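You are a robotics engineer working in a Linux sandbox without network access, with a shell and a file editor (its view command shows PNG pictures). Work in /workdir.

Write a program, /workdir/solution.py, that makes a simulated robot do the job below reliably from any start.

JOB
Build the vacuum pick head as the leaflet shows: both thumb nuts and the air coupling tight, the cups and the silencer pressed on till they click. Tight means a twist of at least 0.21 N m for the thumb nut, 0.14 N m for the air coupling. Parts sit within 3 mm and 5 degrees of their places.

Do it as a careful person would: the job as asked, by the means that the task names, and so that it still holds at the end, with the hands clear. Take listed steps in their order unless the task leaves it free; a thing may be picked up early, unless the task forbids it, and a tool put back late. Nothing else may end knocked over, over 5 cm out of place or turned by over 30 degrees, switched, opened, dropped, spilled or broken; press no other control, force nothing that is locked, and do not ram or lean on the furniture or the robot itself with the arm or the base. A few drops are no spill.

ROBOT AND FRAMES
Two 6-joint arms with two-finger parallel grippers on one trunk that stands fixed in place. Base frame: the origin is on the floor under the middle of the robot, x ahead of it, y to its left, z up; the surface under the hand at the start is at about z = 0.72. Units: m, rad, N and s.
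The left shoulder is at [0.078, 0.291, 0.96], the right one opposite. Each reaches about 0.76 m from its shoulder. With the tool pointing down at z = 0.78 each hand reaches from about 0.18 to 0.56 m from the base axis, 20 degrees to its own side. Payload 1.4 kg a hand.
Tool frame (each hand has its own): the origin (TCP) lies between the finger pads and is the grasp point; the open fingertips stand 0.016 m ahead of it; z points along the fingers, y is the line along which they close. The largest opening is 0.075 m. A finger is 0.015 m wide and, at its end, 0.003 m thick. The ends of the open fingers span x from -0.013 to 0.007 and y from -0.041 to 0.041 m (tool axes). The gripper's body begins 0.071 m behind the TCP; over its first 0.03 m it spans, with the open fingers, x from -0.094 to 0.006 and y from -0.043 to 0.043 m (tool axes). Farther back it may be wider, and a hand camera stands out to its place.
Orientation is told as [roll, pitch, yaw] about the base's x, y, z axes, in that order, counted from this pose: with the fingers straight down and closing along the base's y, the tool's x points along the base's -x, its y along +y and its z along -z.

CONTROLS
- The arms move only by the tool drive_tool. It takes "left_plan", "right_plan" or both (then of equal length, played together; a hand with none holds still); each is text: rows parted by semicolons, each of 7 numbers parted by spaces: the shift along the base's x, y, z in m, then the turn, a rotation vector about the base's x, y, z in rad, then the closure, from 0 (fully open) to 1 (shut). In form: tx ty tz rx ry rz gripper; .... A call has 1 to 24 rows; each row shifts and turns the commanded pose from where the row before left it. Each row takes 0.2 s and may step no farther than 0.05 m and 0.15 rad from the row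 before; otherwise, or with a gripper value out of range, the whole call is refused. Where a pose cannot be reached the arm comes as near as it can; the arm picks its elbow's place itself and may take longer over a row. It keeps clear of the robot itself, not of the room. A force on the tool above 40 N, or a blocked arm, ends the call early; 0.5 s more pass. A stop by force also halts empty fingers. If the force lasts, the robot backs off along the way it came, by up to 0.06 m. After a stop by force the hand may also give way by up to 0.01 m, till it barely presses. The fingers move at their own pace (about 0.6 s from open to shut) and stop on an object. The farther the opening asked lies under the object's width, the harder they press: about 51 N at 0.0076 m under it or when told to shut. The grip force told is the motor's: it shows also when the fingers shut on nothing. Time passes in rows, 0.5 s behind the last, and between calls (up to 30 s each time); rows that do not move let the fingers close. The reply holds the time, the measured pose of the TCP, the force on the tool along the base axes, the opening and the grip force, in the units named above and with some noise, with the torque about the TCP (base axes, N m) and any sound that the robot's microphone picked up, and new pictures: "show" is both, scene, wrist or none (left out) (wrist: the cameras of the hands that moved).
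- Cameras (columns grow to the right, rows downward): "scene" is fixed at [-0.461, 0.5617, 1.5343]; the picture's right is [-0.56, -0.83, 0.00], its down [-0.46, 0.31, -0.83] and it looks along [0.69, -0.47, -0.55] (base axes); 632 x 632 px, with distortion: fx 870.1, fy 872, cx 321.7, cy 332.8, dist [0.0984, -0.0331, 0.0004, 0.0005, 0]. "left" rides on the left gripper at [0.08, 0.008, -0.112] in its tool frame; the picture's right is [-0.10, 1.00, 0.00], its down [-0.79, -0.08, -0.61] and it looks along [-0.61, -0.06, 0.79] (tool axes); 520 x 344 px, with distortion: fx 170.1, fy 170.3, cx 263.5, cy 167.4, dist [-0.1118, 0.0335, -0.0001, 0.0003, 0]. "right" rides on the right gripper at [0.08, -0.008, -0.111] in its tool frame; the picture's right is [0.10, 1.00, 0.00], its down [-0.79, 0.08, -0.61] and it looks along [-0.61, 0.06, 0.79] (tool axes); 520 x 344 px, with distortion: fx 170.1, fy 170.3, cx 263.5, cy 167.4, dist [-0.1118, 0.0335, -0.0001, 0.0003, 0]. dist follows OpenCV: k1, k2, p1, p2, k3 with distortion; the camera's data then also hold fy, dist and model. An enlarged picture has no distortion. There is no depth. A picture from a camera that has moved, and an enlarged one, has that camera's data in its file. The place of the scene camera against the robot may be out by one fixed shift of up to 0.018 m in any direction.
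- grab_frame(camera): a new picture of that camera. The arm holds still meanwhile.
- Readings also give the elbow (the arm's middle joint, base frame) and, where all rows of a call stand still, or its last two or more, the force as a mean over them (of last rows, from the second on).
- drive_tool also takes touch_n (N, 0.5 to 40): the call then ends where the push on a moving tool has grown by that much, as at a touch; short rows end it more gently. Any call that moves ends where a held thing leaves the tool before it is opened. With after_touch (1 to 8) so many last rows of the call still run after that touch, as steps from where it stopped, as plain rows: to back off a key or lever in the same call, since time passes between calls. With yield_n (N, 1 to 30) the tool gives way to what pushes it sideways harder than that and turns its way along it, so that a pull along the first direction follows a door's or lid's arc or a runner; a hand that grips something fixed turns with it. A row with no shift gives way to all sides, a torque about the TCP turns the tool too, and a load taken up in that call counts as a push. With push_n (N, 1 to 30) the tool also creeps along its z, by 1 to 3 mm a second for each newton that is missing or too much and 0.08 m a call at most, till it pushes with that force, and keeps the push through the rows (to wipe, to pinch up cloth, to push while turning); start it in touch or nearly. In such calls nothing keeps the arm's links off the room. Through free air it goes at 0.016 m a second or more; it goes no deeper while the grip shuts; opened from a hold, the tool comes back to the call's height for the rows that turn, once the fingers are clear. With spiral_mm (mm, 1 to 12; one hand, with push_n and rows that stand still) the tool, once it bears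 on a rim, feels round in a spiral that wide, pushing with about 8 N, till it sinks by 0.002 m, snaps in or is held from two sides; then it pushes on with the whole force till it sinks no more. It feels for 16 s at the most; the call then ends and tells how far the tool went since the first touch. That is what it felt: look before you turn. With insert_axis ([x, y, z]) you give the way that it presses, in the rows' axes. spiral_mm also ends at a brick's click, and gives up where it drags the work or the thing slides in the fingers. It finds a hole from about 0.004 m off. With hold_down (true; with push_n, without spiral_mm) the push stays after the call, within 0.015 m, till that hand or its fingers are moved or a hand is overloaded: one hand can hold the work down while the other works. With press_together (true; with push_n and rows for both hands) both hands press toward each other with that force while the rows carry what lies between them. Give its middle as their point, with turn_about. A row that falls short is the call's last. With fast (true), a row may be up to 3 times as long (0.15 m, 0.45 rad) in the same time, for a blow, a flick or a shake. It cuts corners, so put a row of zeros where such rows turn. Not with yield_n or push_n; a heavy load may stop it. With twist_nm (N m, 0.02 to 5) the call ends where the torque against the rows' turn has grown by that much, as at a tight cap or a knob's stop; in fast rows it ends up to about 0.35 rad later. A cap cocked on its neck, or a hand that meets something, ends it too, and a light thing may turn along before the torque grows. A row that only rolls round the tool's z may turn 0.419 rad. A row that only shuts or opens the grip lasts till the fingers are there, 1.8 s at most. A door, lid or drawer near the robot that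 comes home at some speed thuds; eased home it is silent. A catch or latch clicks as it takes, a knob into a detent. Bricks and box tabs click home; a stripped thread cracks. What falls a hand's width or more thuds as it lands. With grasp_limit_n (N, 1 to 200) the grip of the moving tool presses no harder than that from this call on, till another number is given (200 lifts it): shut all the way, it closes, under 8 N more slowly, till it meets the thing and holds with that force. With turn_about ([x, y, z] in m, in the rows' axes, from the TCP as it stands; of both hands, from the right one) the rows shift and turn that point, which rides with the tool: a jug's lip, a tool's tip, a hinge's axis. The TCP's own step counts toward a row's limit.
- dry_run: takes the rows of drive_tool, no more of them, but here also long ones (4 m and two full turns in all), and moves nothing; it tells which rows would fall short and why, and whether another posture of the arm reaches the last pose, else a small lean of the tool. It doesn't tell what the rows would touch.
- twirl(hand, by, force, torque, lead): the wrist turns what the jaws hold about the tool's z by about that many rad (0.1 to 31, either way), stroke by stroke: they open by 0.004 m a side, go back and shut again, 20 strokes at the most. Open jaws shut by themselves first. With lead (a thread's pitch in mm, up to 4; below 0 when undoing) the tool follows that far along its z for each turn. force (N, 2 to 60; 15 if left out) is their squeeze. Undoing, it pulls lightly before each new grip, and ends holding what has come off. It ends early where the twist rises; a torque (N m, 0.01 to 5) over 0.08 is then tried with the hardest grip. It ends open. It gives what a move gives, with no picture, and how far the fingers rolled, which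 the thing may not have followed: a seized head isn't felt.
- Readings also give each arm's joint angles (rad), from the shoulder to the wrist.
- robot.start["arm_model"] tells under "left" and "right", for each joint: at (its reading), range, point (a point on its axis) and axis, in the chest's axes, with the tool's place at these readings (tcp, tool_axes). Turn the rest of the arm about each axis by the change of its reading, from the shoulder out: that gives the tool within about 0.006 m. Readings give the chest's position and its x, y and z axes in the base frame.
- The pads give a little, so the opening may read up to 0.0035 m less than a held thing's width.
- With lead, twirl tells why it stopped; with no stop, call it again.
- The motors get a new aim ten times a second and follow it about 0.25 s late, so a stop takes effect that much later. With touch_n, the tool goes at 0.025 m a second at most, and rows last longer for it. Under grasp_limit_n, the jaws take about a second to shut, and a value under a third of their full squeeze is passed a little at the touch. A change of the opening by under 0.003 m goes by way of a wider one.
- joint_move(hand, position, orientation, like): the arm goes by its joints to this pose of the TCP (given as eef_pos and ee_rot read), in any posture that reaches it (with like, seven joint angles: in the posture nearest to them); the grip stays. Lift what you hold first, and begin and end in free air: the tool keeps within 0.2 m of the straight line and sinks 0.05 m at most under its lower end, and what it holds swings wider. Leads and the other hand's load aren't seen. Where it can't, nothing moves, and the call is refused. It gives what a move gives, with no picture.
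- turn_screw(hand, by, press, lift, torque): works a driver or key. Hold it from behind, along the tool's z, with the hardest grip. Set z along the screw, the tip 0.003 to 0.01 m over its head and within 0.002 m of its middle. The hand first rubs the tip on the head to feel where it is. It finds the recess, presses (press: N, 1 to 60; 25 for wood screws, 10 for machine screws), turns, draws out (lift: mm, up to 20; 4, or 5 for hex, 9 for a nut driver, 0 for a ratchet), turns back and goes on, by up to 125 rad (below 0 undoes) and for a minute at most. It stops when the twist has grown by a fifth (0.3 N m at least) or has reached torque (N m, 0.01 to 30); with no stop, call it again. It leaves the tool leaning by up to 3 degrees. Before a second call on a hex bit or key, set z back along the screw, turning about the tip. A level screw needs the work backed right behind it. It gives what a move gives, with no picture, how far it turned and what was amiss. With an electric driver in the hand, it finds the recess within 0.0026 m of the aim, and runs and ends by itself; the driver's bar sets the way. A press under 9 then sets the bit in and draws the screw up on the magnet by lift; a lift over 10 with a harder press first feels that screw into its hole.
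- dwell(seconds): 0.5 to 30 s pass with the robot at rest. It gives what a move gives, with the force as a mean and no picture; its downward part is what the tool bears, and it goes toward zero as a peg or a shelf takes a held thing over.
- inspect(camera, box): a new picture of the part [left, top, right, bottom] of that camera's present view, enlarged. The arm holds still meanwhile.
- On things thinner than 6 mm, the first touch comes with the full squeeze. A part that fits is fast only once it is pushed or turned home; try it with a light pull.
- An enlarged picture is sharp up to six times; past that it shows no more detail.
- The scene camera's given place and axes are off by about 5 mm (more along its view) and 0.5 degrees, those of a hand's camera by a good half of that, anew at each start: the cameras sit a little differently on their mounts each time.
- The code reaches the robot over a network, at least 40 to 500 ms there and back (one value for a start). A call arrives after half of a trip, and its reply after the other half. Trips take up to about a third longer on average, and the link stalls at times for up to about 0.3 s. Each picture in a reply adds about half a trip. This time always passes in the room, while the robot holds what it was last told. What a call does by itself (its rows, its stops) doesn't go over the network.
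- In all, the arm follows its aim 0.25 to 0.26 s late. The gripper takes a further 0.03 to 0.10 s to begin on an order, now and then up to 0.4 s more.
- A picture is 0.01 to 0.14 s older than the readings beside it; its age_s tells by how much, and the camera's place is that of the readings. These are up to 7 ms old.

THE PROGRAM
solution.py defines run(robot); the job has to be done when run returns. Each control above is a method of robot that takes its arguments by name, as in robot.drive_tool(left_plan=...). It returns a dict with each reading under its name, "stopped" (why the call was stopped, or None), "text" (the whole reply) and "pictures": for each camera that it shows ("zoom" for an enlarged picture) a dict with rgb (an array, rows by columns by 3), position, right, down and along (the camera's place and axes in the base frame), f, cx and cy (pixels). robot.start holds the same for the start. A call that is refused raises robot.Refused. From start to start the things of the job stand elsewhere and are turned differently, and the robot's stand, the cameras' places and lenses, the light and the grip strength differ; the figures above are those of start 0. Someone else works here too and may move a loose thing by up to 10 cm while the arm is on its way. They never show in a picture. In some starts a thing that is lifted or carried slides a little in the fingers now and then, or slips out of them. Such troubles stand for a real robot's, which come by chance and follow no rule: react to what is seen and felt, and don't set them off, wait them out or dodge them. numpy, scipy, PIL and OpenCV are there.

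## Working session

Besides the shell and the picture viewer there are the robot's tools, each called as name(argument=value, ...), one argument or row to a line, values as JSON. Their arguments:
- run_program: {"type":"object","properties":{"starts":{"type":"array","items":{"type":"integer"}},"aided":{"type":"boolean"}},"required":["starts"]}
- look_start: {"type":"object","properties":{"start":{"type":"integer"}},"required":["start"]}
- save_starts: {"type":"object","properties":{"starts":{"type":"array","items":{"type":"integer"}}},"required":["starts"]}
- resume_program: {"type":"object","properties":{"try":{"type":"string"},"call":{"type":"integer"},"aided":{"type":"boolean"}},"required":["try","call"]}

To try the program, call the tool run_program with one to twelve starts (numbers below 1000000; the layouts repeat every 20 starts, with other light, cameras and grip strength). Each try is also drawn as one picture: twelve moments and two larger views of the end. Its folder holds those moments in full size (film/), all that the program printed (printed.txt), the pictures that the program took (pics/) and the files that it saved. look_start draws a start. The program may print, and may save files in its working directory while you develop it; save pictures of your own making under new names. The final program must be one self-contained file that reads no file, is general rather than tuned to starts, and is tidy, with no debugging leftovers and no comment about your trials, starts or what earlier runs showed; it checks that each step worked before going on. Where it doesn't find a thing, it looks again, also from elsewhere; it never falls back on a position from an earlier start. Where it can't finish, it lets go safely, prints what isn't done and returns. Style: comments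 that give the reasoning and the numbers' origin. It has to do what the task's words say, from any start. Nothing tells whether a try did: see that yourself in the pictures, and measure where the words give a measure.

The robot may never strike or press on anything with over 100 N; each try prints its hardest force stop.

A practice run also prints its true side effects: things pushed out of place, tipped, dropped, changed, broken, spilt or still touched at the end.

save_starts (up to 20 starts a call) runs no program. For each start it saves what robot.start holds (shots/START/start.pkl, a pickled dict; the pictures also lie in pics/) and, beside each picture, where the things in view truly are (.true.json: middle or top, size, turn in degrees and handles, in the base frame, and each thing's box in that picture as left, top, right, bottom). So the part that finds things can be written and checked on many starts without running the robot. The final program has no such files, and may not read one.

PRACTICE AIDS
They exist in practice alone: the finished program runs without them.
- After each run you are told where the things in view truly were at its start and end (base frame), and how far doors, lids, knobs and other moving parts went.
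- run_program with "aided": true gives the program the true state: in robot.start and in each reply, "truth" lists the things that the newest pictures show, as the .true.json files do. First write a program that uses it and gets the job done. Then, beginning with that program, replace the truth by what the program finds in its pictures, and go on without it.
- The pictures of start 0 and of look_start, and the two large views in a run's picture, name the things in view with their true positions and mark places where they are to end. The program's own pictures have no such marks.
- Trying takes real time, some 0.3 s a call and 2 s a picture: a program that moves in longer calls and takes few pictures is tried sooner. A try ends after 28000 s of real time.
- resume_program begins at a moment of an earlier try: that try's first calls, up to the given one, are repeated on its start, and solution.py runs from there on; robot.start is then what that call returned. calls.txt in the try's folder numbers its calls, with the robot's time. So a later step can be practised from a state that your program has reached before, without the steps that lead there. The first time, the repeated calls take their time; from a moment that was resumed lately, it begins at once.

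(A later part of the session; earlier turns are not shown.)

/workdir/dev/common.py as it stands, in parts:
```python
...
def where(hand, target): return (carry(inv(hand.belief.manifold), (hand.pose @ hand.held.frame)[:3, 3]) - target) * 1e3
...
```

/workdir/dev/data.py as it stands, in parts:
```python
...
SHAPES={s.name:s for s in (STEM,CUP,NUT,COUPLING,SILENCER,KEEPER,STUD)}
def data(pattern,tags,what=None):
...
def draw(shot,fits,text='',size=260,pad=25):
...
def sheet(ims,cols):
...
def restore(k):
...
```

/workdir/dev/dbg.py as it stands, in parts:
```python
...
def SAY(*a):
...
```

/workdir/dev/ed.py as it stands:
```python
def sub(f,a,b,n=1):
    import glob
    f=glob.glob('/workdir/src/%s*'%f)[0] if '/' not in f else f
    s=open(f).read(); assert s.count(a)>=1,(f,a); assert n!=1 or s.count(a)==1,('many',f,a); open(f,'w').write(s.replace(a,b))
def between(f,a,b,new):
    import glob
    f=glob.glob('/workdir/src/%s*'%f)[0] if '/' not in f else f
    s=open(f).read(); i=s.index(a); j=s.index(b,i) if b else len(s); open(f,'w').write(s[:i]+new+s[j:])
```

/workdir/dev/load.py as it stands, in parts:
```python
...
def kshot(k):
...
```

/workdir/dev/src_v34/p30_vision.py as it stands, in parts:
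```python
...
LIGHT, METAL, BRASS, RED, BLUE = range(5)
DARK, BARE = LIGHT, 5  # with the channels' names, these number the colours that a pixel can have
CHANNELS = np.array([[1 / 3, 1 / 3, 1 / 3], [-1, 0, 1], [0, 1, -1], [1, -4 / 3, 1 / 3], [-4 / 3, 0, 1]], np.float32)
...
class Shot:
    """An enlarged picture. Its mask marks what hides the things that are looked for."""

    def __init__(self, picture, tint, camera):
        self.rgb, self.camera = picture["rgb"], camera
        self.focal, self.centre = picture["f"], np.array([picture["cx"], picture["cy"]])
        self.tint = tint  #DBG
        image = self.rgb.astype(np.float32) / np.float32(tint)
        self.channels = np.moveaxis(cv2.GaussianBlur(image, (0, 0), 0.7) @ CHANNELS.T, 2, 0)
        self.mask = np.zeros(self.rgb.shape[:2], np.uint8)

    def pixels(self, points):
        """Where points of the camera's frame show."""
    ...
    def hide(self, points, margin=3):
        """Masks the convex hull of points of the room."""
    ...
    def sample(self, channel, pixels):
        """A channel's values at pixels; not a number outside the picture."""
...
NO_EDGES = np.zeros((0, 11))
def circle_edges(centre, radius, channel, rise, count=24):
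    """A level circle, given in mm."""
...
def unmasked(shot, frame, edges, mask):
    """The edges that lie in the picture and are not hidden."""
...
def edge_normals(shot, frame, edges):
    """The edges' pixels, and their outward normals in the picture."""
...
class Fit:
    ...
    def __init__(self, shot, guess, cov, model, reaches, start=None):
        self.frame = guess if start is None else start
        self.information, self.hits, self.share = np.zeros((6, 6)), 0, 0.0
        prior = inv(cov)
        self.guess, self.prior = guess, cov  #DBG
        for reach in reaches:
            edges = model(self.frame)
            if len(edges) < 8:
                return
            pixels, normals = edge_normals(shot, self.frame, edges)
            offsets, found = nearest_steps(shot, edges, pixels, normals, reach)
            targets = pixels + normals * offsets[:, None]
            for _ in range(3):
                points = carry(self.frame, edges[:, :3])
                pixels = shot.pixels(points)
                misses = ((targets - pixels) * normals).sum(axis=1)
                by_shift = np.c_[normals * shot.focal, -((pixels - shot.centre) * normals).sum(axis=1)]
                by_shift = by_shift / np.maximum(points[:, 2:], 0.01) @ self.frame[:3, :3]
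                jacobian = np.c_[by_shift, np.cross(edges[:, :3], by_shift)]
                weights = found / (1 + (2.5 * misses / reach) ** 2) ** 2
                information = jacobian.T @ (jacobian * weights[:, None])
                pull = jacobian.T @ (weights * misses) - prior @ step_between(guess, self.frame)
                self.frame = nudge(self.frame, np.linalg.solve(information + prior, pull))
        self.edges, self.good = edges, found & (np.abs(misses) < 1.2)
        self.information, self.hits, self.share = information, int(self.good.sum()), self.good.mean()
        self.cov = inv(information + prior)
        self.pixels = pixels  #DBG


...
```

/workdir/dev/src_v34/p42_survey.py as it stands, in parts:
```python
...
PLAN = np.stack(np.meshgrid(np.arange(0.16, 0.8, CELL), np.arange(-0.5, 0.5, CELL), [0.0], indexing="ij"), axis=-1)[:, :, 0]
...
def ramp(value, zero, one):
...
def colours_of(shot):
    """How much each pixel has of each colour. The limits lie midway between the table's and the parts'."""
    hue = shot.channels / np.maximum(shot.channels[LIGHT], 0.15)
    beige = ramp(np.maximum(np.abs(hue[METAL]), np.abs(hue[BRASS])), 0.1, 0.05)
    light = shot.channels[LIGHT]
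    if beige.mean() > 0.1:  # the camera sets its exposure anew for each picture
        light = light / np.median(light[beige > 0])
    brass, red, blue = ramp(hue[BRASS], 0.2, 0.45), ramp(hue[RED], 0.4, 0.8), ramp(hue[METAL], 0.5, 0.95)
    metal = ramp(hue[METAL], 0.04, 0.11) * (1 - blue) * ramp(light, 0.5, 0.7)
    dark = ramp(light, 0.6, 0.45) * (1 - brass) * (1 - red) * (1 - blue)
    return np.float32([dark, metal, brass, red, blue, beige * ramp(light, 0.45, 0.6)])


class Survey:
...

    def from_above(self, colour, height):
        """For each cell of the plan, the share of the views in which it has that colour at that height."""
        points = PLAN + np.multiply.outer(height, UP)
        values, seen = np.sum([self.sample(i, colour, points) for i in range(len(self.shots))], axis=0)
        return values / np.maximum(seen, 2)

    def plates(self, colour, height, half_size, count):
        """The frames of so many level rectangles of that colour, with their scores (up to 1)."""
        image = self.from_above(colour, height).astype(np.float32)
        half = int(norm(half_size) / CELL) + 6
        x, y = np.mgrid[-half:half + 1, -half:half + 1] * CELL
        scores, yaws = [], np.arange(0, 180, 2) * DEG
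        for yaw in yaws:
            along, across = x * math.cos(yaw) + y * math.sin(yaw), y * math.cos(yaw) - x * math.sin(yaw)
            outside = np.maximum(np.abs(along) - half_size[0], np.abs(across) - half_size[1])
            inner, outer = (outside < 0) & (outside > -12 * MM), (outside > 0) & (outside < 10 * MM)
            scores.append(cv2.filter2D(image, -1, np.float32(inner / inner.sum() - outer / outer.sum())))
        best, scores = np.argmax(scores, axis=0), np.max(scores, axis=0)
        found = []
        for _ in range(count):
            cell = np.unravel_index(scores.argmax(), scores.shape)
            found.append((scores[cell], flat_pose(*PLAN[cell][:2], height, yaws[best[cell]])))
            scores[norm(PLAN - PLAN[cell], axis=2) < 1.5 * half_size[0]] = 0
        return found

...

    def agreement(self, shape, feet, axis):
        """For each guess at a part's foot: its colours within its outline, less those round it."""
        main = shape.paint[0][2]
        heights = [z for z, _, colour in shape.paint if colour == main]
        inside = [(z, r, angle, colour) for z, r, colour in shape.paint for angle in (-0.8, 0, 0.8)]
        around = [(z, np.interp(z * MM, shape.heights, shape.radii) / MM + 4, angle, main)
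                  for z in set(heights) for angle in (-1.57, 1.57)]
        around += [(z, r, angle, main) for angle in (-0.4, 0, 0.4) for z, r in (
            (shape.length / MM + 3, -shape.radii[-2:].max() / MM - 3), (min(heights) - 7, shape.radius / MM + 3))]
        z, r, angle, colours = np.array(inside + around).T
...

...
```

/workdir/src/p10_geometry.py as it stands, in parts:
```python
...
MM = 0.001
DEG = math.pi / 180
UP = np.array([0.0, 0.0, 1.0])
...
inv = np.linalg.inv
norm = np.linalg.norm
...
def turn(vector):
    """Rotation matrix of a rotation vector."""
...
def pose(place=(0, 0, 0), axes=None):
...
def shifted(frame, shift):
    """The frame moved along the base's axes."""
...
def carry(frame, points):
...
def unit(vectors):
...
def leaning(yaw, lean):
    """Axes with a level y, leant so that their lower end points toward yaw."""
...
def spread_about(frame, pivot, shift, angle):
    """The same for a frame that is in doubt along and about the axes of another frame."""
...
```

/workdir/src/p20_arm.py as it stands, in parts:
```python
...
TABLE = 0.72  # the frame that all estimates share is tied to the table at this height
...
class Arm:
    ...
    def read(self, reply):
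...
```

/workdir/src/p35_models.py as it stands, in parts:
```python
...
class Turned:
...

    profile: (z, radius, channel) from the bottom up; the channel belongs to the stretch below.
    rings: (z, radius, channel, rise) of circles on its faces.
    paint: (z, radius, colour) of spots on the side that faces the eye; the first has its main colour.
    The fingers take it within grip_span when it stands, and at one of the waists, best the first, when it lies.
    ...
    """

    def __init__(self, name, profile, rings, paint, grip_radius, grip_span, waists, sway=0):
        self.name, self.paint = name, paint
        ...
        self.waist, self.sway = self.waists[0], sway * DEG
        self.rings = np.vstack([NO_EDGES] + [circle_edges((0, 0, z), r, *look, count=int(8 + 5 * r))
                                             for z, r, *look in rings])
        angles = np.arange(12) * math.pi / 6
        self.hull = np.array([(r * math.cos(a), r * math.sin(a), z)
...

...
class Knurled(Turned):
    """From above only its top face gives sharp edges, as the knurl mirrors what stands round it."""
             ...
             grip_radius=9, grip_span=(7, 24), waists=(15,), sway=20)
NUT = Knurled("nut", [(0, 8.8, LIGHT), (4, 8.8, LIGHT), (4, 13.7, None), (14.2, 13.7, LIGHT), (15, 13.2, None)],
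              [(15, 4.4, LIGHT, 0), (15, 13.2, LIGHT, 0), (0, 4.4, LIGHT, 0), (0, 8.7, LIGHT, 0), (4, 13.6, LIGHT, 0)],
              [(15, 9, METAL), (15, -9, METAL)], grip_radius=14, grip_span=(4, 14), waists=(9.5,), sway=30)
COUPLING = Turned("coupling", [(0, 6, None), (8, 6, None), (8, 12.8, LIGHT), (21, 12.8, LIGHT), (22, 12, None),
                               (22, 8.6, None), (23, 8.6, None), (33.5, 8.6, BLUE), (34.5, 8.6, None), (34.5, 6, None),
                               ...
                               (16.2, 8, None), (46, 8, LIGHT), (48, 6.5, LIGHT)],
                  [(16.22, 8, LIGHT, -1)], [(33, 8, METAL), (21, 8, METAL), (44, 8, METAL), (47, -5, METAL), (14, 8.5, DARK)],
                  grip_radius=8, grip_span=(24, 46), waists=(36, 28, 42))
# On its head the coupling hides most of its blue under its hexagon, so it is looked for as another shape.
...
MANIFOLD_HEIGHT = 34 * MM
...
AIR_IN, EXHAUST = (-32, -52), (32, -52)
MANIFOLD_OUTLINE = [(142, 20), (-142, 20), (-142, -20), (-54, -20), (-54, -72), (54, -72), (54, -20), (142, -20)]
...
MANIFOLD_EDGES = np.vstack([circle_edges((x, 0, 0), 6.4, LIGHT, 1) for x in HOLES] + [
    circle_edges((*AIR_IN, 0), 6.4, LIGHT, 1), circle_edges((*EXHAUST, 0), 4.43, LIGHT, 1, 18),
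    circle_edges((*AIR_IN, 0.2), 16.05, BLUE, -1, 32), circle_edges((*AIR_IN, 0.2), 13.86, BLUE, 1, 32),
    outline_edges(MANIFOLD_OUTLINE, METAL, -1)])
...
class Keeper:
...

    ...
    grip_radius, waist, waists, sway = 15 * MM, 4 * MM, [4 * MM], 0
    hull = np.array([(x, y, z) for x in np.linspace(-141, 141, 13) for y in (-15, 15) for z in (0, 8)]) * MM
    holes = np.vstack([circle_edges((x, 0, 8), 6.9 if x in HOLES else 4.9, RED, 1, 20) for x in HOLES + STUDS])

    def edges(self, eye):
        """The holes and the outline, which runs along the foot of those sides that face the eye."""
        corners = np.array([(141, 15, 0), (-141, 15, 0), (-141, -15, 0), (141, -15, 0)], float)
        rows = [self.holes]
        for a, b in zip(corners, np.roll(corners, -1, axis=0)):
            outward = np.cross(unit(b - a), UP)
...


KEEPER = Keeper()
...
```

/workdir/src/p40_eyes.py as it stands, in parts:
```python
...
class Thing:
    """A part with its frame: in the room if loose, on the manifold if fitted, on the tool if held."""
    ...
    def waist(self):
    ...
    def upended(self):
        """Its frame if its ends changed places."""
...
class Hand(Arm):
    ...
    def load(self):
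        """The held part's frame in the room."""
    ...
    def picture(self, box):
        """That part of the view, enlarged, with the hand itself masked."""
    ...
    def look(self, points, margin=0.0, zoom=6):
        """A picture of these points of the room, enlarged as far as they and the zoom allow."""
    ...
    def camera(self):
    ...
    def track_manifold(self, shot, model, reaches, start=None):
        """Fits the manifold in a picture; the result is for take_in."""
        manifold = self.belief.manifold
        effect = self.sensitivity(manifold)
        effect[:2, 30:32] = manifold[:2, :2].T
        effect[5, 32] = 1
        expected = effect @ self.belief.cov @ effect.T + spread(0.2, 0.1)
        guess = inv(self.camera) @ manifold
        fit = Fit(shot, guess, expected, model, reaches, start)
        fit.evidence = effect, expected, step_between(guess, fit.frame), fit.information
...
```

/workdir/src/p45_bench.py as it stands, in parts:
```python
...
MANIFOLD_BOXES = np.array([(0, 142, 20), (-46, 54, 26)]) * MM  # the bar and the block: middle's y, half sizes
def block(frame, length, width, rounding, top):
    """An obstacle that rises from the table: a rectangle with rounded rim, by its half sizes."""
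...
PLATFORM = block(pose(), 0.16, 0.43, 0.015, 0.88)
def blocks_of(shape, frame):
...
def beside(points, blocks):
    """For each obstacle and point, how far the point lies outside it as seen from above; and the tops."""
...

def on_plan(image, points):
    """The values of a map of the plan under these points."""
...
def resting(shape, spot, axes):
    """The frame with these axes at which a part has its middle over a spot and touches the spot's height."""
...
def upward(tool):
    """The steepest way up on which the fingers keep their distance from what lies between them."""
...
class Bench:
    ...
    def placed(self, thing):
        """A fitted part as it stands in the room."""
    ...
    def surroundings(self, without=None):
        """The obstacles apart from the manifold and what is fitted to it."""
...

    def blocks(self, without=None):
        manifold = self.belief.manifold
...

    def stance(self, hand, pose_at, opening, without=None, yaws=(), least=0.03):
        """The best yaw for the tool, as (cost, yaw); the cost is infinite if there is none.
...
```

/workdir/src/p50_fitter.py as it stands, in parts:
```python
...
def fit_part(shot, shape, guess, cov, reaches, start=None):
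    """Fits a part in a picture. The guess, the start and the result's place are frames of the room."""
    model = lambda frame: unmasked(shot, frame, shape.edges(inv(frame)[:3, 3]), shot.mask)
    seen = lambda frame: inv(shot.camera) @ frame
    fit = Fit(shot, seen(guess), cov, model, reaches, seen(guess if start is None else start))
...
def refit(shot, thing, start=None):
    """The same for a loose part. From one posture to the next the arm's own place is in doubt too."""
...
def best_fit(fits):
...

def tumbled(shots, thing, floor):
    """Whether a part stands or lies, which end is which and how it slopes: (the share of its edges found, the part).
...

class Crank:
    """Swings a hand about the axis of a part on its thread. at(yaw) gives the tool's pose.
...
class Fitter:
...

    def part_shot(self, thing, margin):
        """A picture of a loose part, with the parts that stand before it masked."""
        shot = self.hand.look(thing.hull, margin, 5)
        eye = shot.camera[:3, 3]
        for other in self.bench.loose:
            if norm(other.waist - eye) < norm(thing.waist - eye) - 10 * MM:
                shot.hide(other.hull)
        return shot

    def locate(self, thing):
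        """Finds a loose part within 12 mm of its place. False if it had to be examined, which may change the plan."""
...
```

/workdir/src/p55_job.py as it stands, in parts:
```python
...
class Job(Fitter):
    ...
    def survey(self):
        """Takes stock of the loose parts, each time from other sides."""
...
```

View /workdir/view/o.jpg

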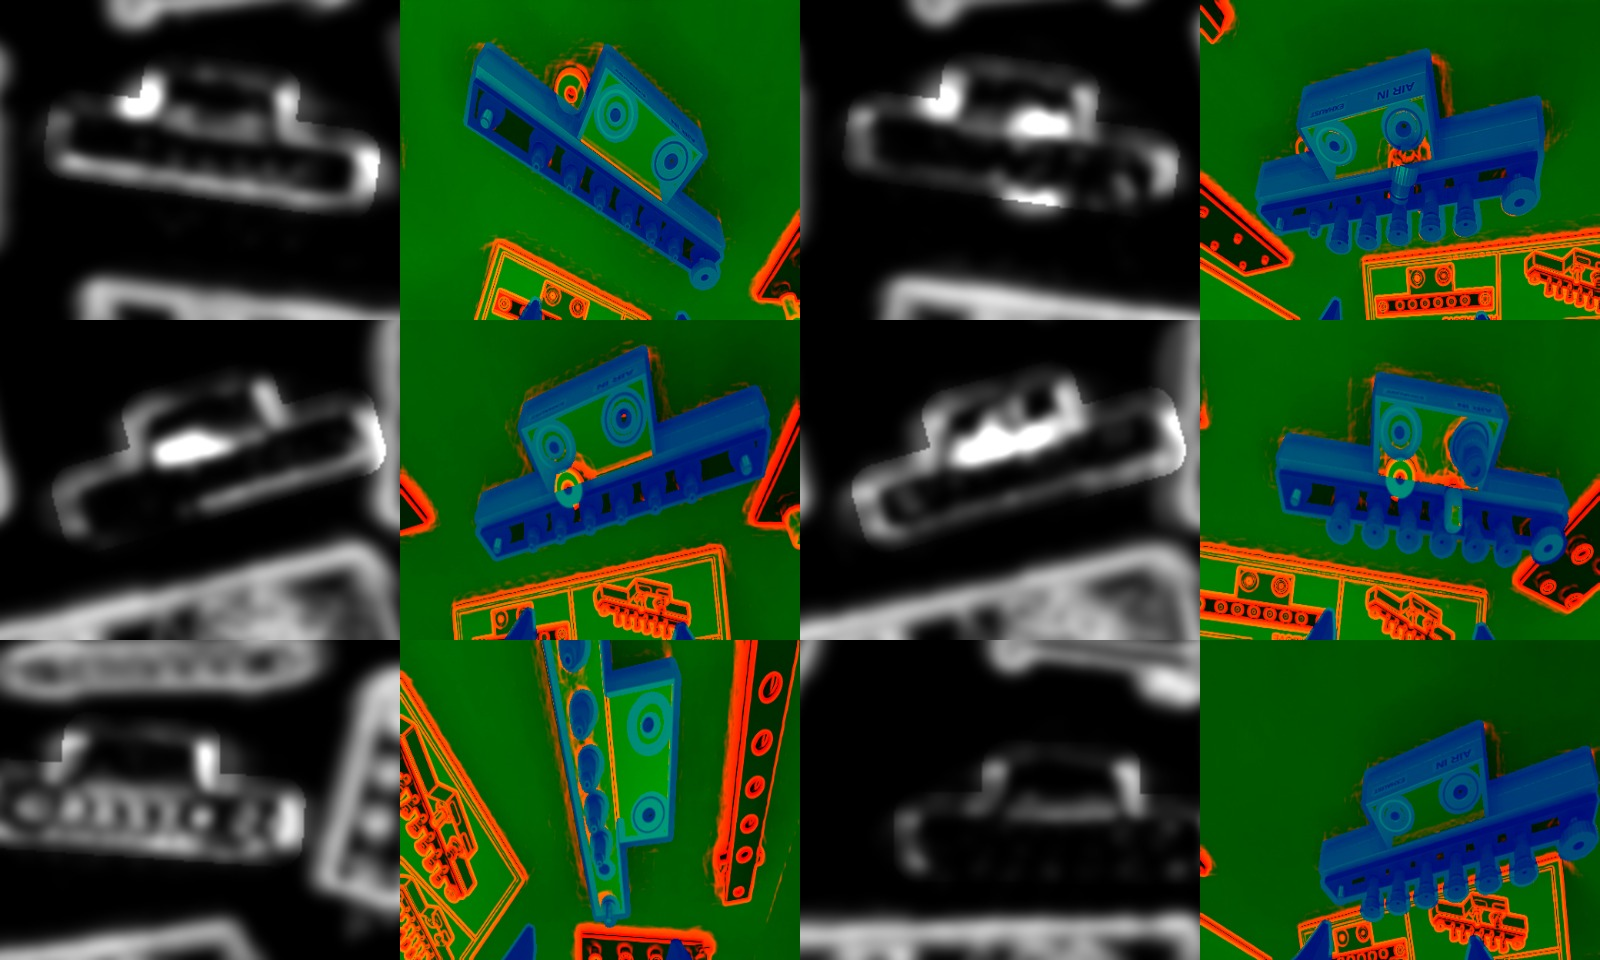

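```bash
cd /workdir; cp -r src dev/src_v36; cat > /tmp/e.py <<'E'
exec(open('/workdir/dev/ed.py').read())
sub('p30','DARK, BARE = LIGHT, 5  # with','DARK, BARE, EDGY = LIGHT, 5, 6  # with')
sub('p30','''    """An enlarged picture. Its mask marks what hides the things that are looked for."""''','''    """An enlarged picture. Its mask and its obstacles hide the things that are looked for."""''')
sub('p30','''        self.mask = np.zeros(self.rgb.shape[:2], np.uint8)
''','''        self.mask = np.zeros(self.rgb.shape[:2], np.uint8)
        self.obstacles = []
''')
sub('p42','''    return np.float32([dark, metal, brass, red, blue, beige * ramp(light, 0.45, 0.6)])''','''    slope = np.hypot(*np.gradient(cv2.GaussianBlur(light, (0, 0), 1)))
    return np.float32([dark, metal, brass, red, blue, beige * ramp(light, 0.45, 0.6), ramp(slope, 0.02, 0.04)])''')
sub('p42','''    def agreement(self''','''    def hide_walls(self, frame, corners, low, high):
        """The same for the rim of a plate (mm), and for those of its sides that face the camera."""
        for shot in self.shots:
            eye = (inv(frame) @ shot.camera)[:2, 3] / MM
            for a, b in zip(corners, np.roll(corners, -1, axis=0)):
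                heights = high, low if np.linalg.det([eye - a, b - a]) > 0 else high - 1
                shot.hide(carry(frame, np.array([(*end, z) for end in (a, b) for z in heights]) * MM), 5)

    def agreement(self''')
sub('p45','''def on_plan(image''','''def in_sight(points, eye, blocks):
    """Which points the eye sees past the obstacles, whose places are known to about 2 mm."""
    if not blocks:
        return np.ones(len(points), bool)
    lines = points + np.arange(2, 100, 5)[:, None, None] * MM * unit(eye - points)
    outside, top = beside(lines.reshape(-1, 3), blocks)
    return (np.maximum(outside, lines[..., 2].ravel() - top).min(axis=0).reshape(lines.shape[:2]) > -1.5 * MM).all(axis=0)


def on_plan(image''')
sub('p45','''        manifold = self.belief.manifold
        body = [block(manifold @ pose((0, y, 0)), *size, 0, manifold[2, 3]) for y, *size in MANIFOLD_BOXES]
        return self.surroundings(without) + body + [
            one for thing in self.fitted if thing is not without for one in blocks_of(thing.shape, manifold @ thing.frame)]
''','''        return self.surroundings(without) + self.body() + [
            one for thing in self.fitted if thing is not without for one in blocks_of(thing.shape, self.placed(thing).frame)]

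    def blocks_near(self, thing):
        """The obstacles that may hide a part."""
        blocks = self.blocks(thing)
        return [one for one, outside in zip(blocks, beside(thing.waist[None], blocks)[0]) if outside < 0.1]
''')
sub('p45','''    def blocks(self, without=None):''','''    def body(self):
        """The manifold's own obstacles."""
        manifold = self.belief.manifold
        return [block(manifold @ pose((0, y, 0)), *size, 0, manifold[2, 3]) for y, *size in MANIFOLD_BOXES]

    def blocks(self, without=None):''')
sub('p45','''        manifold = self.belief.manifold
        for thing in self.fitted:
            survey.hide(carry(manifold @ thing.frame, thing.shape.hull))
''','''        manifold = self.belief.manifold
        for thing in self.fitted:
            if thing.shape is KEEPER:
                survey.hide_walls(manifold, KEEPER.outline, 0, 12)
            else:
                survey.hide(carry(manifold, np.maximum(carry(thing.frame, thing.shape.hull), (-1, -1, 0))))
''')
sub('p45','''    def stance(self''','''    def clutter(self, survey):
        """Yields spots on and beside the manifold that show edges which it does not have, the plainest first.

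        Colours do not find metal on metal, nor a part that is half hidden.
        """
        manifold, floor = self.belief.manifold, self.floor(PLAN)
        survey.hide_walls(manifold, np.array(MANIFOLD_OUTLINE), -MANIFOLD_HEIGHT / MM, 0)
        for point in np.vstack([MANIFOLD_EDGES, circle_edges((*EXHAUST, 0), 15, LIGHT, 0, 32)])[:, :3]:
            survey.hide(carry(manifold, point + 2 * MM * np.vstack([np.eye(3), -np.eye(3)])))
        points = PLAN + np.multiply.outer(floor + 10 * MM, UP)
        edgy, seen = (cv2.GaussianBlur(image, (0, 0), 3.5) for image in survey.summed(EDGY, points))
        near = beside(PLAN.reshape(-1, 3), self.body())[0].min(axis=0).reshape(floor.shape) < 25 * MM
        scores = near * edgy / (seen + 1)
        for _ in range(6):
            cell = np.unravel_index(scores.argmax(), scores.shape)
            SAY("clutter", scores[cell], points[cell])  #DBG
            yield points[cell]
            scores[norm(PLAN - PLAN[cell], axis=2) < 25 * MM] = 0

    def stance(self''')
between('p42','    def from_above','    def plates','''    def summed(self, colour, points):
        """The sums of both over all pictures."""
        return np.sum([self.sample(i, colour, points) for i in range(len(self.shots))], axis=0)

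    def from_above(self, colour, height):
        """For each cell of the plan, the share of the views in which it has that colour at that height."""
        values, seen = self.summed(colour, PLAN + np.multiply.outer(height, UP))
        return values / np.maximum(seen, 2)

''')
sub('p35','''    hull = np.array([(x, y, z) for x in np.linspace(-141''','''    outline = np.array([(141, 15), (-141, 15), (-141, -15), (141, -15)])
    hull = np.array([(x, y, z) for x in np.linspace(-141''')
sub('p35','''        corners = np.array([(141, 15, 0), (-141, 15, 0), (-141, -15, 0), (141, -15, 0)], float)
        rows = [self.holes]
''','''        corners, rows = np.c_[self.outline, np.zeros(4)], [self.holes]
''')
sub('p50','''    model = lambda frame: unmasked(shot, frame, shape.edges(inv(frame)[:3, 3]), shot.mask)
    seen =''','''    def model(frame):
        edges = unmasked(shot, frame, shape.edges(inv(frame)[:3, 3]), shot.mask)
        return edges[in_sight(carry(shot.camera @ frame, edges[:, :3]), shot.camera[:3, 3], shot.obstacles)]

    seen =''')
between('p50','def tumbled','class Crank','''def outline_scores(shot, thing, shifts):
    """How well a part's edges agree with the picture (up to 1) after each of these shifts."""
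    frame = inv(shot.camera) @ thing.frame
    edges = thing.shape.edges(inv(frame)[:3, 3])[::2]
    pixels, normals = edge_normals(shot, frame, edges)
    cell = 1.2 * MM * shot.focal / frame[2, 3]
    moves = shot.pixels(carry(inv(shot.camera), thing.frame[:3, 3] + shifts)) - shot.pixels(frame[:3, 3])
    cells, index = np.unique((moves / cell).round(), axis=0, return_inverse=True)
    inner, outer = (shot.sample(edges[:, 9], pixels + cell * (cells[:, None] + side * normals)) for side in (-1, 1))
    rises = np.nan_to_num(outer - inner)
    rises = np.where(edges[:, 10] == 0, np.abs(rises), rises * edges[:, 10])
    return np.clip(rises / 0.1, 0, 1).mean(axis=1)[index.ravel()]


def tumbled(shots, shape, spot):
    """How a part stands or lies within 2 cm of a spot on its floor: (the share of its edges found, the part).

    Its outline is sought at many tilts and headings, and the best finds are fitted to all pictures in turn.
    """
    shifts = np.mgrid[-21:22:1.5, -21:22:1.5, -12:13:3].reshape(3, -1).T * MM
    finds = []
    for yaw, tilt in [(0, 0), (0, 180), *itertools.product(range(0, 360, 20), (30, 60, 82, 98, 120, 150))]:
        guess = Thing(shape, resting(shape, spot, leaning(yaw * DEG, tilt * DEG)))
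        scores = sum(outline_scores(shot, guess, shifts) for shot in shots)
        finds.append((scores.max(), Thing(shape, shifted(guess.frame, shifts[scores.argmax()]))))
    results = []
    for _, thing in finds[:2] + sorted(finds[2:], key=lambda find: -find[0])[:12]:
        thing.doubt = spread_about(thing.frame, pose(thing.waist), 3, 8)
        fits = []
        for shot in shots * 2:
            fits.append(refit(shot, thing))
            if fits[-1].hits:
                thing.frame, thing.doubt = fits[-1].place, fits[-1].cov
        hits, sought_for = np.sum([(fit.hits, len(fit.edges)) for fit in fits[len(shots):]], axis=0)
        # A few edges are found anywhere; and a part neither floats nor sinks into what it lies on.
        outside, top = beside(thing.hull, shots[0].obstacles + [PLATFORM])
        room = min(np.maximum(outside, thing.hull[:, 2] - top).min(), thing.hull[:, 2].min() - TABLE)
        results.append((hits / (sought_for + 40) - 30 * max(0, abs(room) - 4 * MM), thing))
    return max(results, key=lambda result: result[0])


''')
sub('p30','''        self.information, self.hits, self.share = np.zeros((6, 6)), 0, 0.0''','''        self.edges, self.information, self.hits, self.share = NO_EDGES, np.zeros((6, 6)), 0, 0.0''')
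between('p50','    def part_shot','    def locate','''    def part_shot(self, thing, margin):
        """A picture of a loose part."""
        shot = self.hand.look(thing.hull, margin, 5)
        shot.obstacles = self.bench.blocks_near(thing)
        return shot

''')
E
python3 /tmp/e.py; cat > dev/n7.py <<'E'
exec(open('/workdir/dev/data.py').read())
import time,sys
_G['echo']=0
def bench_at(k):
    K=pickle.load(open(f"runs/{k['run']}/kept.pkl",'rb')); S=[s for s in K if s['tag']=='state']; s=min(S,key=lambda s:abs(s['n']-k['n'])); s['run']=k['run']
    J=restore(s); J.bench.fitted=[Thing(SHAPES[a],f) for a,f in k['fitted']]; return J
D=data(sys.argv[1],('lying',)); G={}
for k in D: G.setdefault((k['run'],k['n']),[]).append(k)
G=list(G.values()); G=G[int(sys.argv[2])::int(sys.argv[3])]
ims=[];rng=np.random.default_rng(0)
for g in G:
    k=g[0]; J=bench_at(k); shape=SHAPES[k['what']]; t=Thing(shape,k['camera']@k['frame'])
    mid=t.hull.mean(0); J.bench.loose=[x for x in J.bench.loose if norm(x.hull.mean(0)-mid)>.02]
    shots=[kshot(x) for x in g]
    for s in shots: s.obstacles=J.bench.blocks_near(t)
    spot=np.r_[mid[:2]+rng.uniform(-.008,.008,2),J.bench.floor(mid)]
    t0=time.time(); sc,f=tumbled(shots,shape,spot)
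    fit=best_fit([refit(s,f) for s in shots]); s=shots[int(np.argmax([refit(s,f).share for s in shots]))]
    if fit.hits: ims.append(draw(s,[fit],'%s %d %s %.2f'%(k['run'][-2:],k['n'],shape.name,sc),200))
    print(k['run'],k['n'],shape.name,'%.2f'%sc,'old',[round(x['share'],2) for x in g],'%.0f mm %.0f deg'%(norm(f.hull.mean(0)-mid)*1e3,math.acos(min(1,f.frame[:3,2]@t.frame[:3,2]))/DEG),'%.0fs'%(time.time()-t0),flush=True)
sheet(ims,7)
E
python3 dev/n7.py '035*' 0 4
```

```text
035_start28 345 nut 0.79 old [np.float64(0.86), np.float64(1.0)] 2 mm 179 deg 8s
035_start28 487 nut 0.44 old [np.float64(0.89), np.float64(0.64)] 5 mm 174 deg 8s
035_start28 962 nut 0.25 old [np.float64(1.0), np.float64(0.48)] 9 mm 119 deg 8s
035_start28 1099 cup 0.69 old [np.float64(0.58), np.float64(0.1)] 1 mm 106 deg 9s
035_start28 1248 coupling 0.31 old [np.float64(0.12), np.float64(0.51)] 12 mm 144 deg 7s
035_start35 266 stem 0.70 old [np.float64(0.96), np.float64(0.8)] 2 mm 0 deg 8s
035_start35 539 nut 0.80 old [np.float64(1.0), np.float64(0.92)] 2 mm 179 deg 8s
035_start35 705 nut 0.77 old [np.float64(1.0), np.float64(1.0)] 2 mm 179 deg 8s
035_start35 866 nut 0.43 old [np.float64(0.88), np.float64(0.7)] 8 mm 150 deg 8s
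035_start36 444 stem 0.75 old [np.float64(0.97), np.float64(0.93)] 1 mm 0 deg 7s
035_start36 743 nut 0.43 old [np.float64(0.63), np.float64(1.0)] 39 mm 173 deg 8s
035_start36 1058 cup 0.82 old [np.float64(0.95), np.float64(0.94)] 2 mm 0 deg 9s
035_start36 1349 silencer 0.34 old [np.float64(0.51), np.float64(0.27)] 2 mm 36 deg 7s
035_start36 1469 silencer 0.80 old [np.float64(0.41), np.float64(0.77)] 2 mm 8 deg 8s
035_start39 310 silencer 0.50 old [np.float64(0.58), np.float64(0.53)] 20 mm 174 deg 7s
035_start39 507 silencer 0.51 old [np.float64(0.57), np.float64(0.54)] 20 mm 170 deg 7s
035_start39 797 nut 0.29 old [np.float64(0.79), np.float64(0.22)] 8 mm 6 deg 8s
035_start39 962 cup 0.83 old [np.float64(0.96), np.float64(0.98)] 1 mm 0 deg 9s
035_start39 1241 nut 0.26 old [np.float64(0.8), np.float64(0.22)] 22 mm 57 deg 7s
035_start39 1368 silencer 0.73 old [np.float64(0.58), np.float64(0.52)] 20 mm 180 deg 7s
035_start39 1491 silencer 0.50 old [np.float64(0.56), np.float64(0.58)] 20 mm 171 deg 7s
```

View /workdir/view/o.jpg

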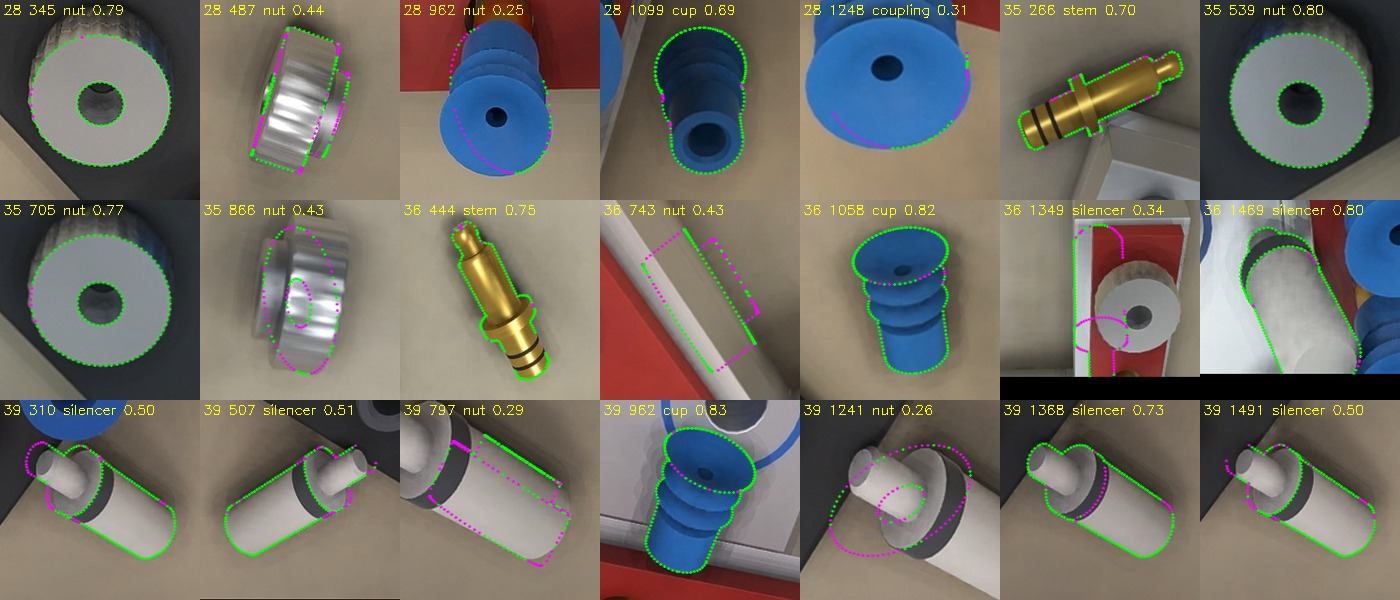

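```bash
cd /workdir; cat > dev/n8.py <<'E'
exec(open('/workdir/dev/data.py').read())
_G['echo']=0
D=data('035*',('lying','part'),'nut')
pairs=[(9,10),(13,14),(17,18),(43,44),(53,54),(61,62),(65,66)]
def make(zh,rh,rd,ru,hole): return Knurled("nut", [(0, rh, LIGHT), (zh, rh, LIGHT), (zh, rd, None), (14.6, rd, LIGHT), (15, 13.2, None)],
              [(15, 4.4, LIGHT, 0), (15, 13.2, LIGHT, 0), (0, hole, LIGHT, 0), (0, rh-.1, LIGHT, 0), (zh, ru, LIGHT, 0)],NUT.paint,14,(4,14),(9.5,))
S={i:kshot(D[i]) for p in pairs for i in p}
for s in S.values(): s.mask[:]=0
def score(N,show=False):
    out=[];ims=[]
    for p in pairs:
        k=D[p[1]]; best=None
        for flip in (0,1):
          for dz in (-2,0,2):
            t=Thing(N,k['camera']@k['frame']@pose(UP*dz*MM))
            if flip: t=Thing(N,t.upended())
            for i in p*2:
                f=refit(S[i],t); t.frame,t.doubt=f.place,f.cov
            F=[refit(S[i],t) for i in p]; sh=sum(f.hits for f in F)/sum(len(f.edges) for f in F)
            if best is None or sh>best[0]: best=sh,F
        out.append(best[0]); ims+=[draw(S[i],[f],'%d %.2f'%(i,f.share),200) for i,f in zip(p,best[1])]
    if show: sheet(ims,7)
    return np.array(out)
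for a in [(4,8.8,13.7,13.6,4.4),(5,8.8,13.7,13.6,4.4),(5,8.5,13.7,13.6,4.4),(5,9,14,13.7,5.0),(5,8.5,13.7,13.6,3.8),(5,8.5,14,13.7,4.6)]:
    o=score(make(*a)); print(a,o,o.mean())
score(make(5,8.5,13.7,13.6,4.4),True)
E
python3 dev/n8.py
```

```text
(4, 8.8, 13.7, 13.6, 4.4) [0.41 0.6  0.61 0.58 0.64 0.67 0.65] 0.59386974764684
(5, 8.8, 13.7, 13.6, 4.4) [0.29 0.59 0.75 0.67 0.74 0.68 0.65] 0.6262921632139288
(5, 8.5, 13.7, 13.6, 4.4) [0.31 0.62 0.73 0.64 0.71 0.65 0.68] 0.6194643221026922
(5, 9, 14, 13.7, 5.0) [0.35 0.62 0.76 0.71 0.8  0.73 0.68] 0.6643703165346716
(5, 8.5, 13.7, 13.6, 3.8) [0.32 0.61 0.74 0.63 0.68 0.64 0.69] 0.6157010303575509
(5, 8.5, 14, 13.7, 4.6) [0.39 0.61 0.71 0.63 0.73 0.67 0.68] 0.6330066968138391
```

View /workdir/view/o.jpg

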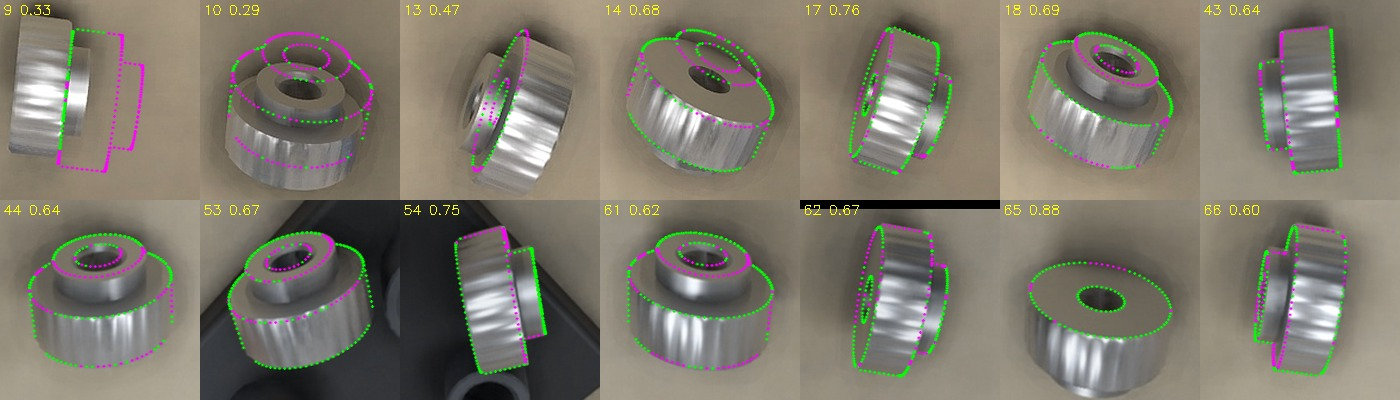

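```bash
cd /workdir; cat > /tmp/e.py <<'E'
exec(open('/workdir/dev/ed.py').read())
between('p35','NUT = Knurled(','COUPLING = Turned','''NUT = Knurled("nut", [(0, 9, LIGHT), (5, 9, LIGHT), (5, 14, None), (14.4, 14, LIGHT), (15, 13.2, None)],
              [(15, 4.4, LIGHT, 0), (15, 13.2, LIGHT, 0), (0, 5, LIGHT, 0), (0, 8.9, LIGHT, 0), (5, 13.7, LIGHT, 0)],
              [(15, 9, METAL), (15, -9, METAL)], grip_radius=14, grip_span=(4, 14), waists=(9.5,), sway=30)
''')
sub('p35','''[(16.22, 8, LIGHT, -1)], [(33''','''[], [(33''')
sub('p35','waists=(36, 28, 42))','waists=(36, 28, 42), bands=[(16.22, 8, LIGHT, 1)])')
sub('p35','waists, sway=0):','waists, sway=0, bands=()):')
sub('p35','''    rings: (z, radius, channel, rise) of circles on its faces.
''','''    rings: (z, radius, channel, rise) of circles on its faces; bands: the same on its wall, with the rise upward.
''')
between('p35','        self.rings = np.vstack','        angles = np.arange(12)','''        circles = [circle_edges((0, 0, z), r, *look, count=int(8 + 5 * r)) for z, r, *look in [*rings, *bands]]
        for band in circles[len(rings):]:
            band[:, 6:9] = UP
        self.rings = np.vstack([NO_EDGES] + circles)
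''')
E
python3 /tmp/e.py; sed -i "s/^G=list(G.values());/G=[g for g in G.values() if len(sys.argv)<5 or g[0]['what'] in sys.argv[4]];/; s/'old',\[round(x\['share'\],2) for x in g\],//" dev/n7.py; python3 dev/n7.py '035*' 0 1 nut > /tmp/a.txt & sed 's/^sheet(ims,7)/sheet(ims,7);import shutil;shutil.copy("view\/o.jpg","view\/p.jpg")/' dev/n7.py > /tmp/n7.py; python3 /tmp/n7.py '03[45]*' 0 1 silencer,coupling > /tmp/b.txt; wait; python3 -c "
import cv2,numpy as np
cv2.imwrite('view/o.jpg',cv2.resize(np.vstack([cv2.imread('view/o.jpg'),cv2.imread('view/p.jpg')]),None,fx=.85,fy=.85,interpolation=cv2.INTER_AREA))"
```

```text
(no output)
```

View /workdir/view/o.jpg

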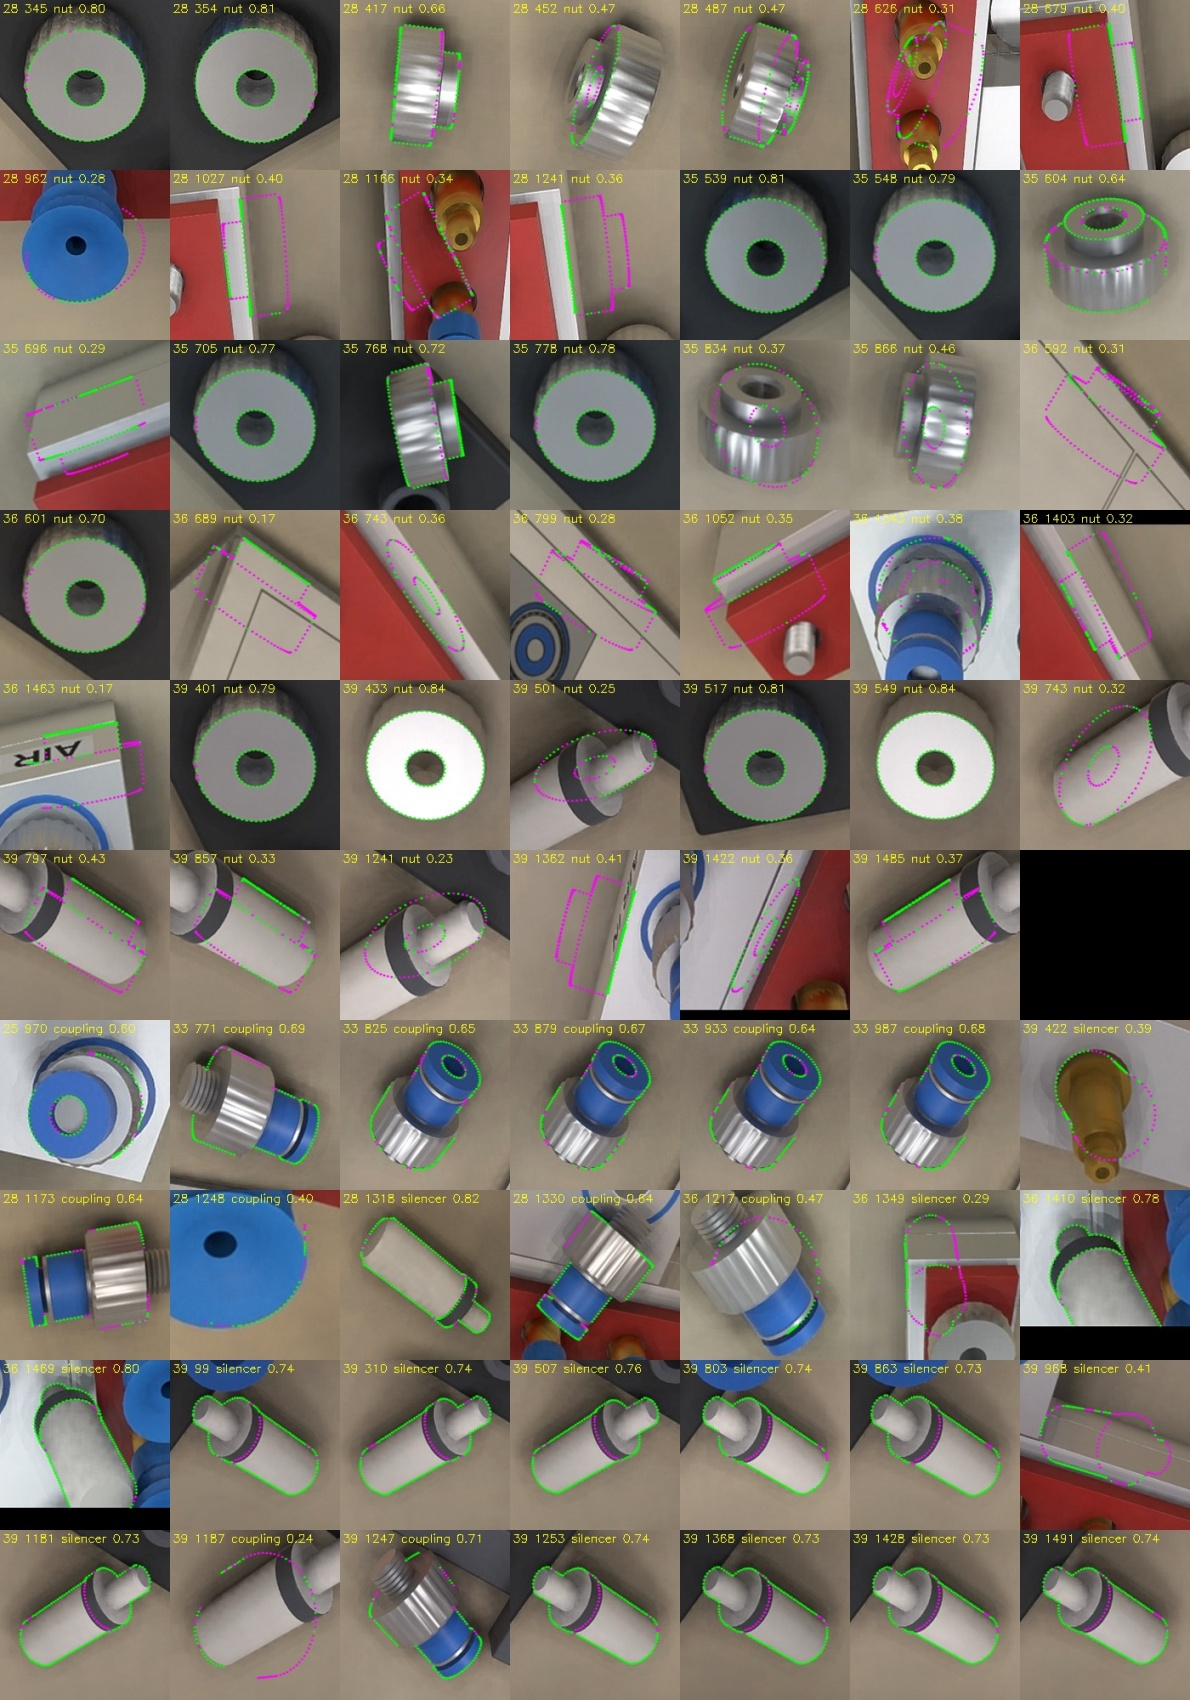

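```bash
cd /workdir; cat > dev/n9.py <<'E'
exec(open('/workdir/dev/n7.py').read().split("D=data(sys")[0])
G={}
for k in data('035*',('lying',)): G.setdefault((k['run'][-2:],k['n']),[]).append(k)
cases=[G[c] for c in (('28',417),('28',452),('28',487),('35',604),('35',834),('35',866),('36',1217),('28',1330))]
P=dict(eval(sys.argv[1]))
def outline_scores(shot, thing, shifts):
    frame = inv(shot.camera) @ thing.frame
    edges = thing.shape.edges(inv(frame)[:3, 3])[::2]
    pixels, normals = edge_normals(shot, frame, edges)
    cell = P.get('cell',1.2) * MM * shot.focal / frame[2, 3]
    moves = shot.pixels(carry(inv(shot.camera), thing.frame[:3, 3] + shifts)) - shot.pixels(frame[:3, 3])
    cells, index = np.unique((moves / cell).round(), axis=0, return_inverse=True)
    step=lambda way: np.nan_to_num(np.subtract(*(shot.sample(edges[:, 9], pixels + cell * (cells[:, None] + side * way)) for side in (1, -1))))
    rises = step(normals)
    rises = np.where(edges[:, 10] == 0, np.abs(rises), rises * edges[:, 10])
    if P.get('sel'): rises=rises-P['sel']*np.abs(step(normals[:,::-1]*(1,-1)))
    return (np.clip(rises / P.get('cap',.1), P.get('low',0), 1).sum(axis=1)/(len(edges)+P.get('shr',0)))[index.ravel()]
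out=[]
for g in cases:
    k=g[0]; J=bench_at(k); shape=SHAPES[k['what']]; t=Thing(shape,k['camera']@k['frame'])
    mid=t.hull.mean(0); J.bench.loose=[x for x in J.bench.loose if norm(x.hull.mean(0)-mid)>.03]
    shots=[kshot(x) for x in g]
    for s in shots: s.obstacles=J.bench.blocks_near(t)
    sc,f=tumbled(shots,shape,np.r_[mid[:2],J.bench.floor(mid)]); out.append(sc)
print(sys.argv[1],np.array(out))
E
(python3 dev/n9.py "dict()"; python3 dev/n9.py "dict(sel=1,shr=20)"; python3 dev/n9.py "dict(shr=40)") & (python3 dev/n9.py "dict(sel=1,shr=40,low=-.5,cap=.06)";python3 dev/n9.py "dict(sel=2,shr=40,cap=.05)"); wait
```

```text
dict() [0.68 0.51 0.43 0.6  0.36 0.41 0.47 0.64]
dict(sel=1,shr=40,low=-.5,cap=.06) [0.69 0.44 0.43 0.67 0.35 0.39 0.49 0.64]
dict(sel=1,shr=20) [0.72 0.42 0.43 0.61 0.67 0.39 0.47 0.64]
dict(sel=2,shr=40,cap=.05) [0.65 0.44 0.43 0.66 0.67 0.39 0.47 0.64]
dict(shr=40) [0.68 0.42 0.43 0.67 0.37 0.41 0.47 0.64]
```

```bash
cd /workdir; cat > dev/n10.py <<'E'
exec(open('/workdir/dev/n9.py').read().split("P=dict")[0])
ims=[]
for g in (cases[1],cases[2],cases[5],cases[6]):
    for k in g:
        s=kshot(k); im=s.rgb.copy(); im[s.mask>0]//=2; ims.append(cv2.resize(im,(400,265)))
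    k=g[0]; J=bench_at(k); shape=SHAPES[k['what']]; t=Thing(shape,k['camera']@k['frame']); mid=t.hull.mean(0)
    print(mid.round(3),[(x.shape.name,x.waist.round(3)) for x in J.bench.loose if norm(x.waist-mid)<.06],J.bench.floor(mid))
sheet(ims,4)
E
python3 dev/n10.py
```

```text
[ 0.31 -0.29  0.74] [] 0.72
[ 0.32 -0.3   0.74] [] 0.72
[0.34 0.29 0.74] [] 0.72
[0.35 0.01 0.73] [('nut', array([0.35, 0.01, 0.73])), ('coupling', array([0.36, 0.02, 0.75]))] 0.72
```

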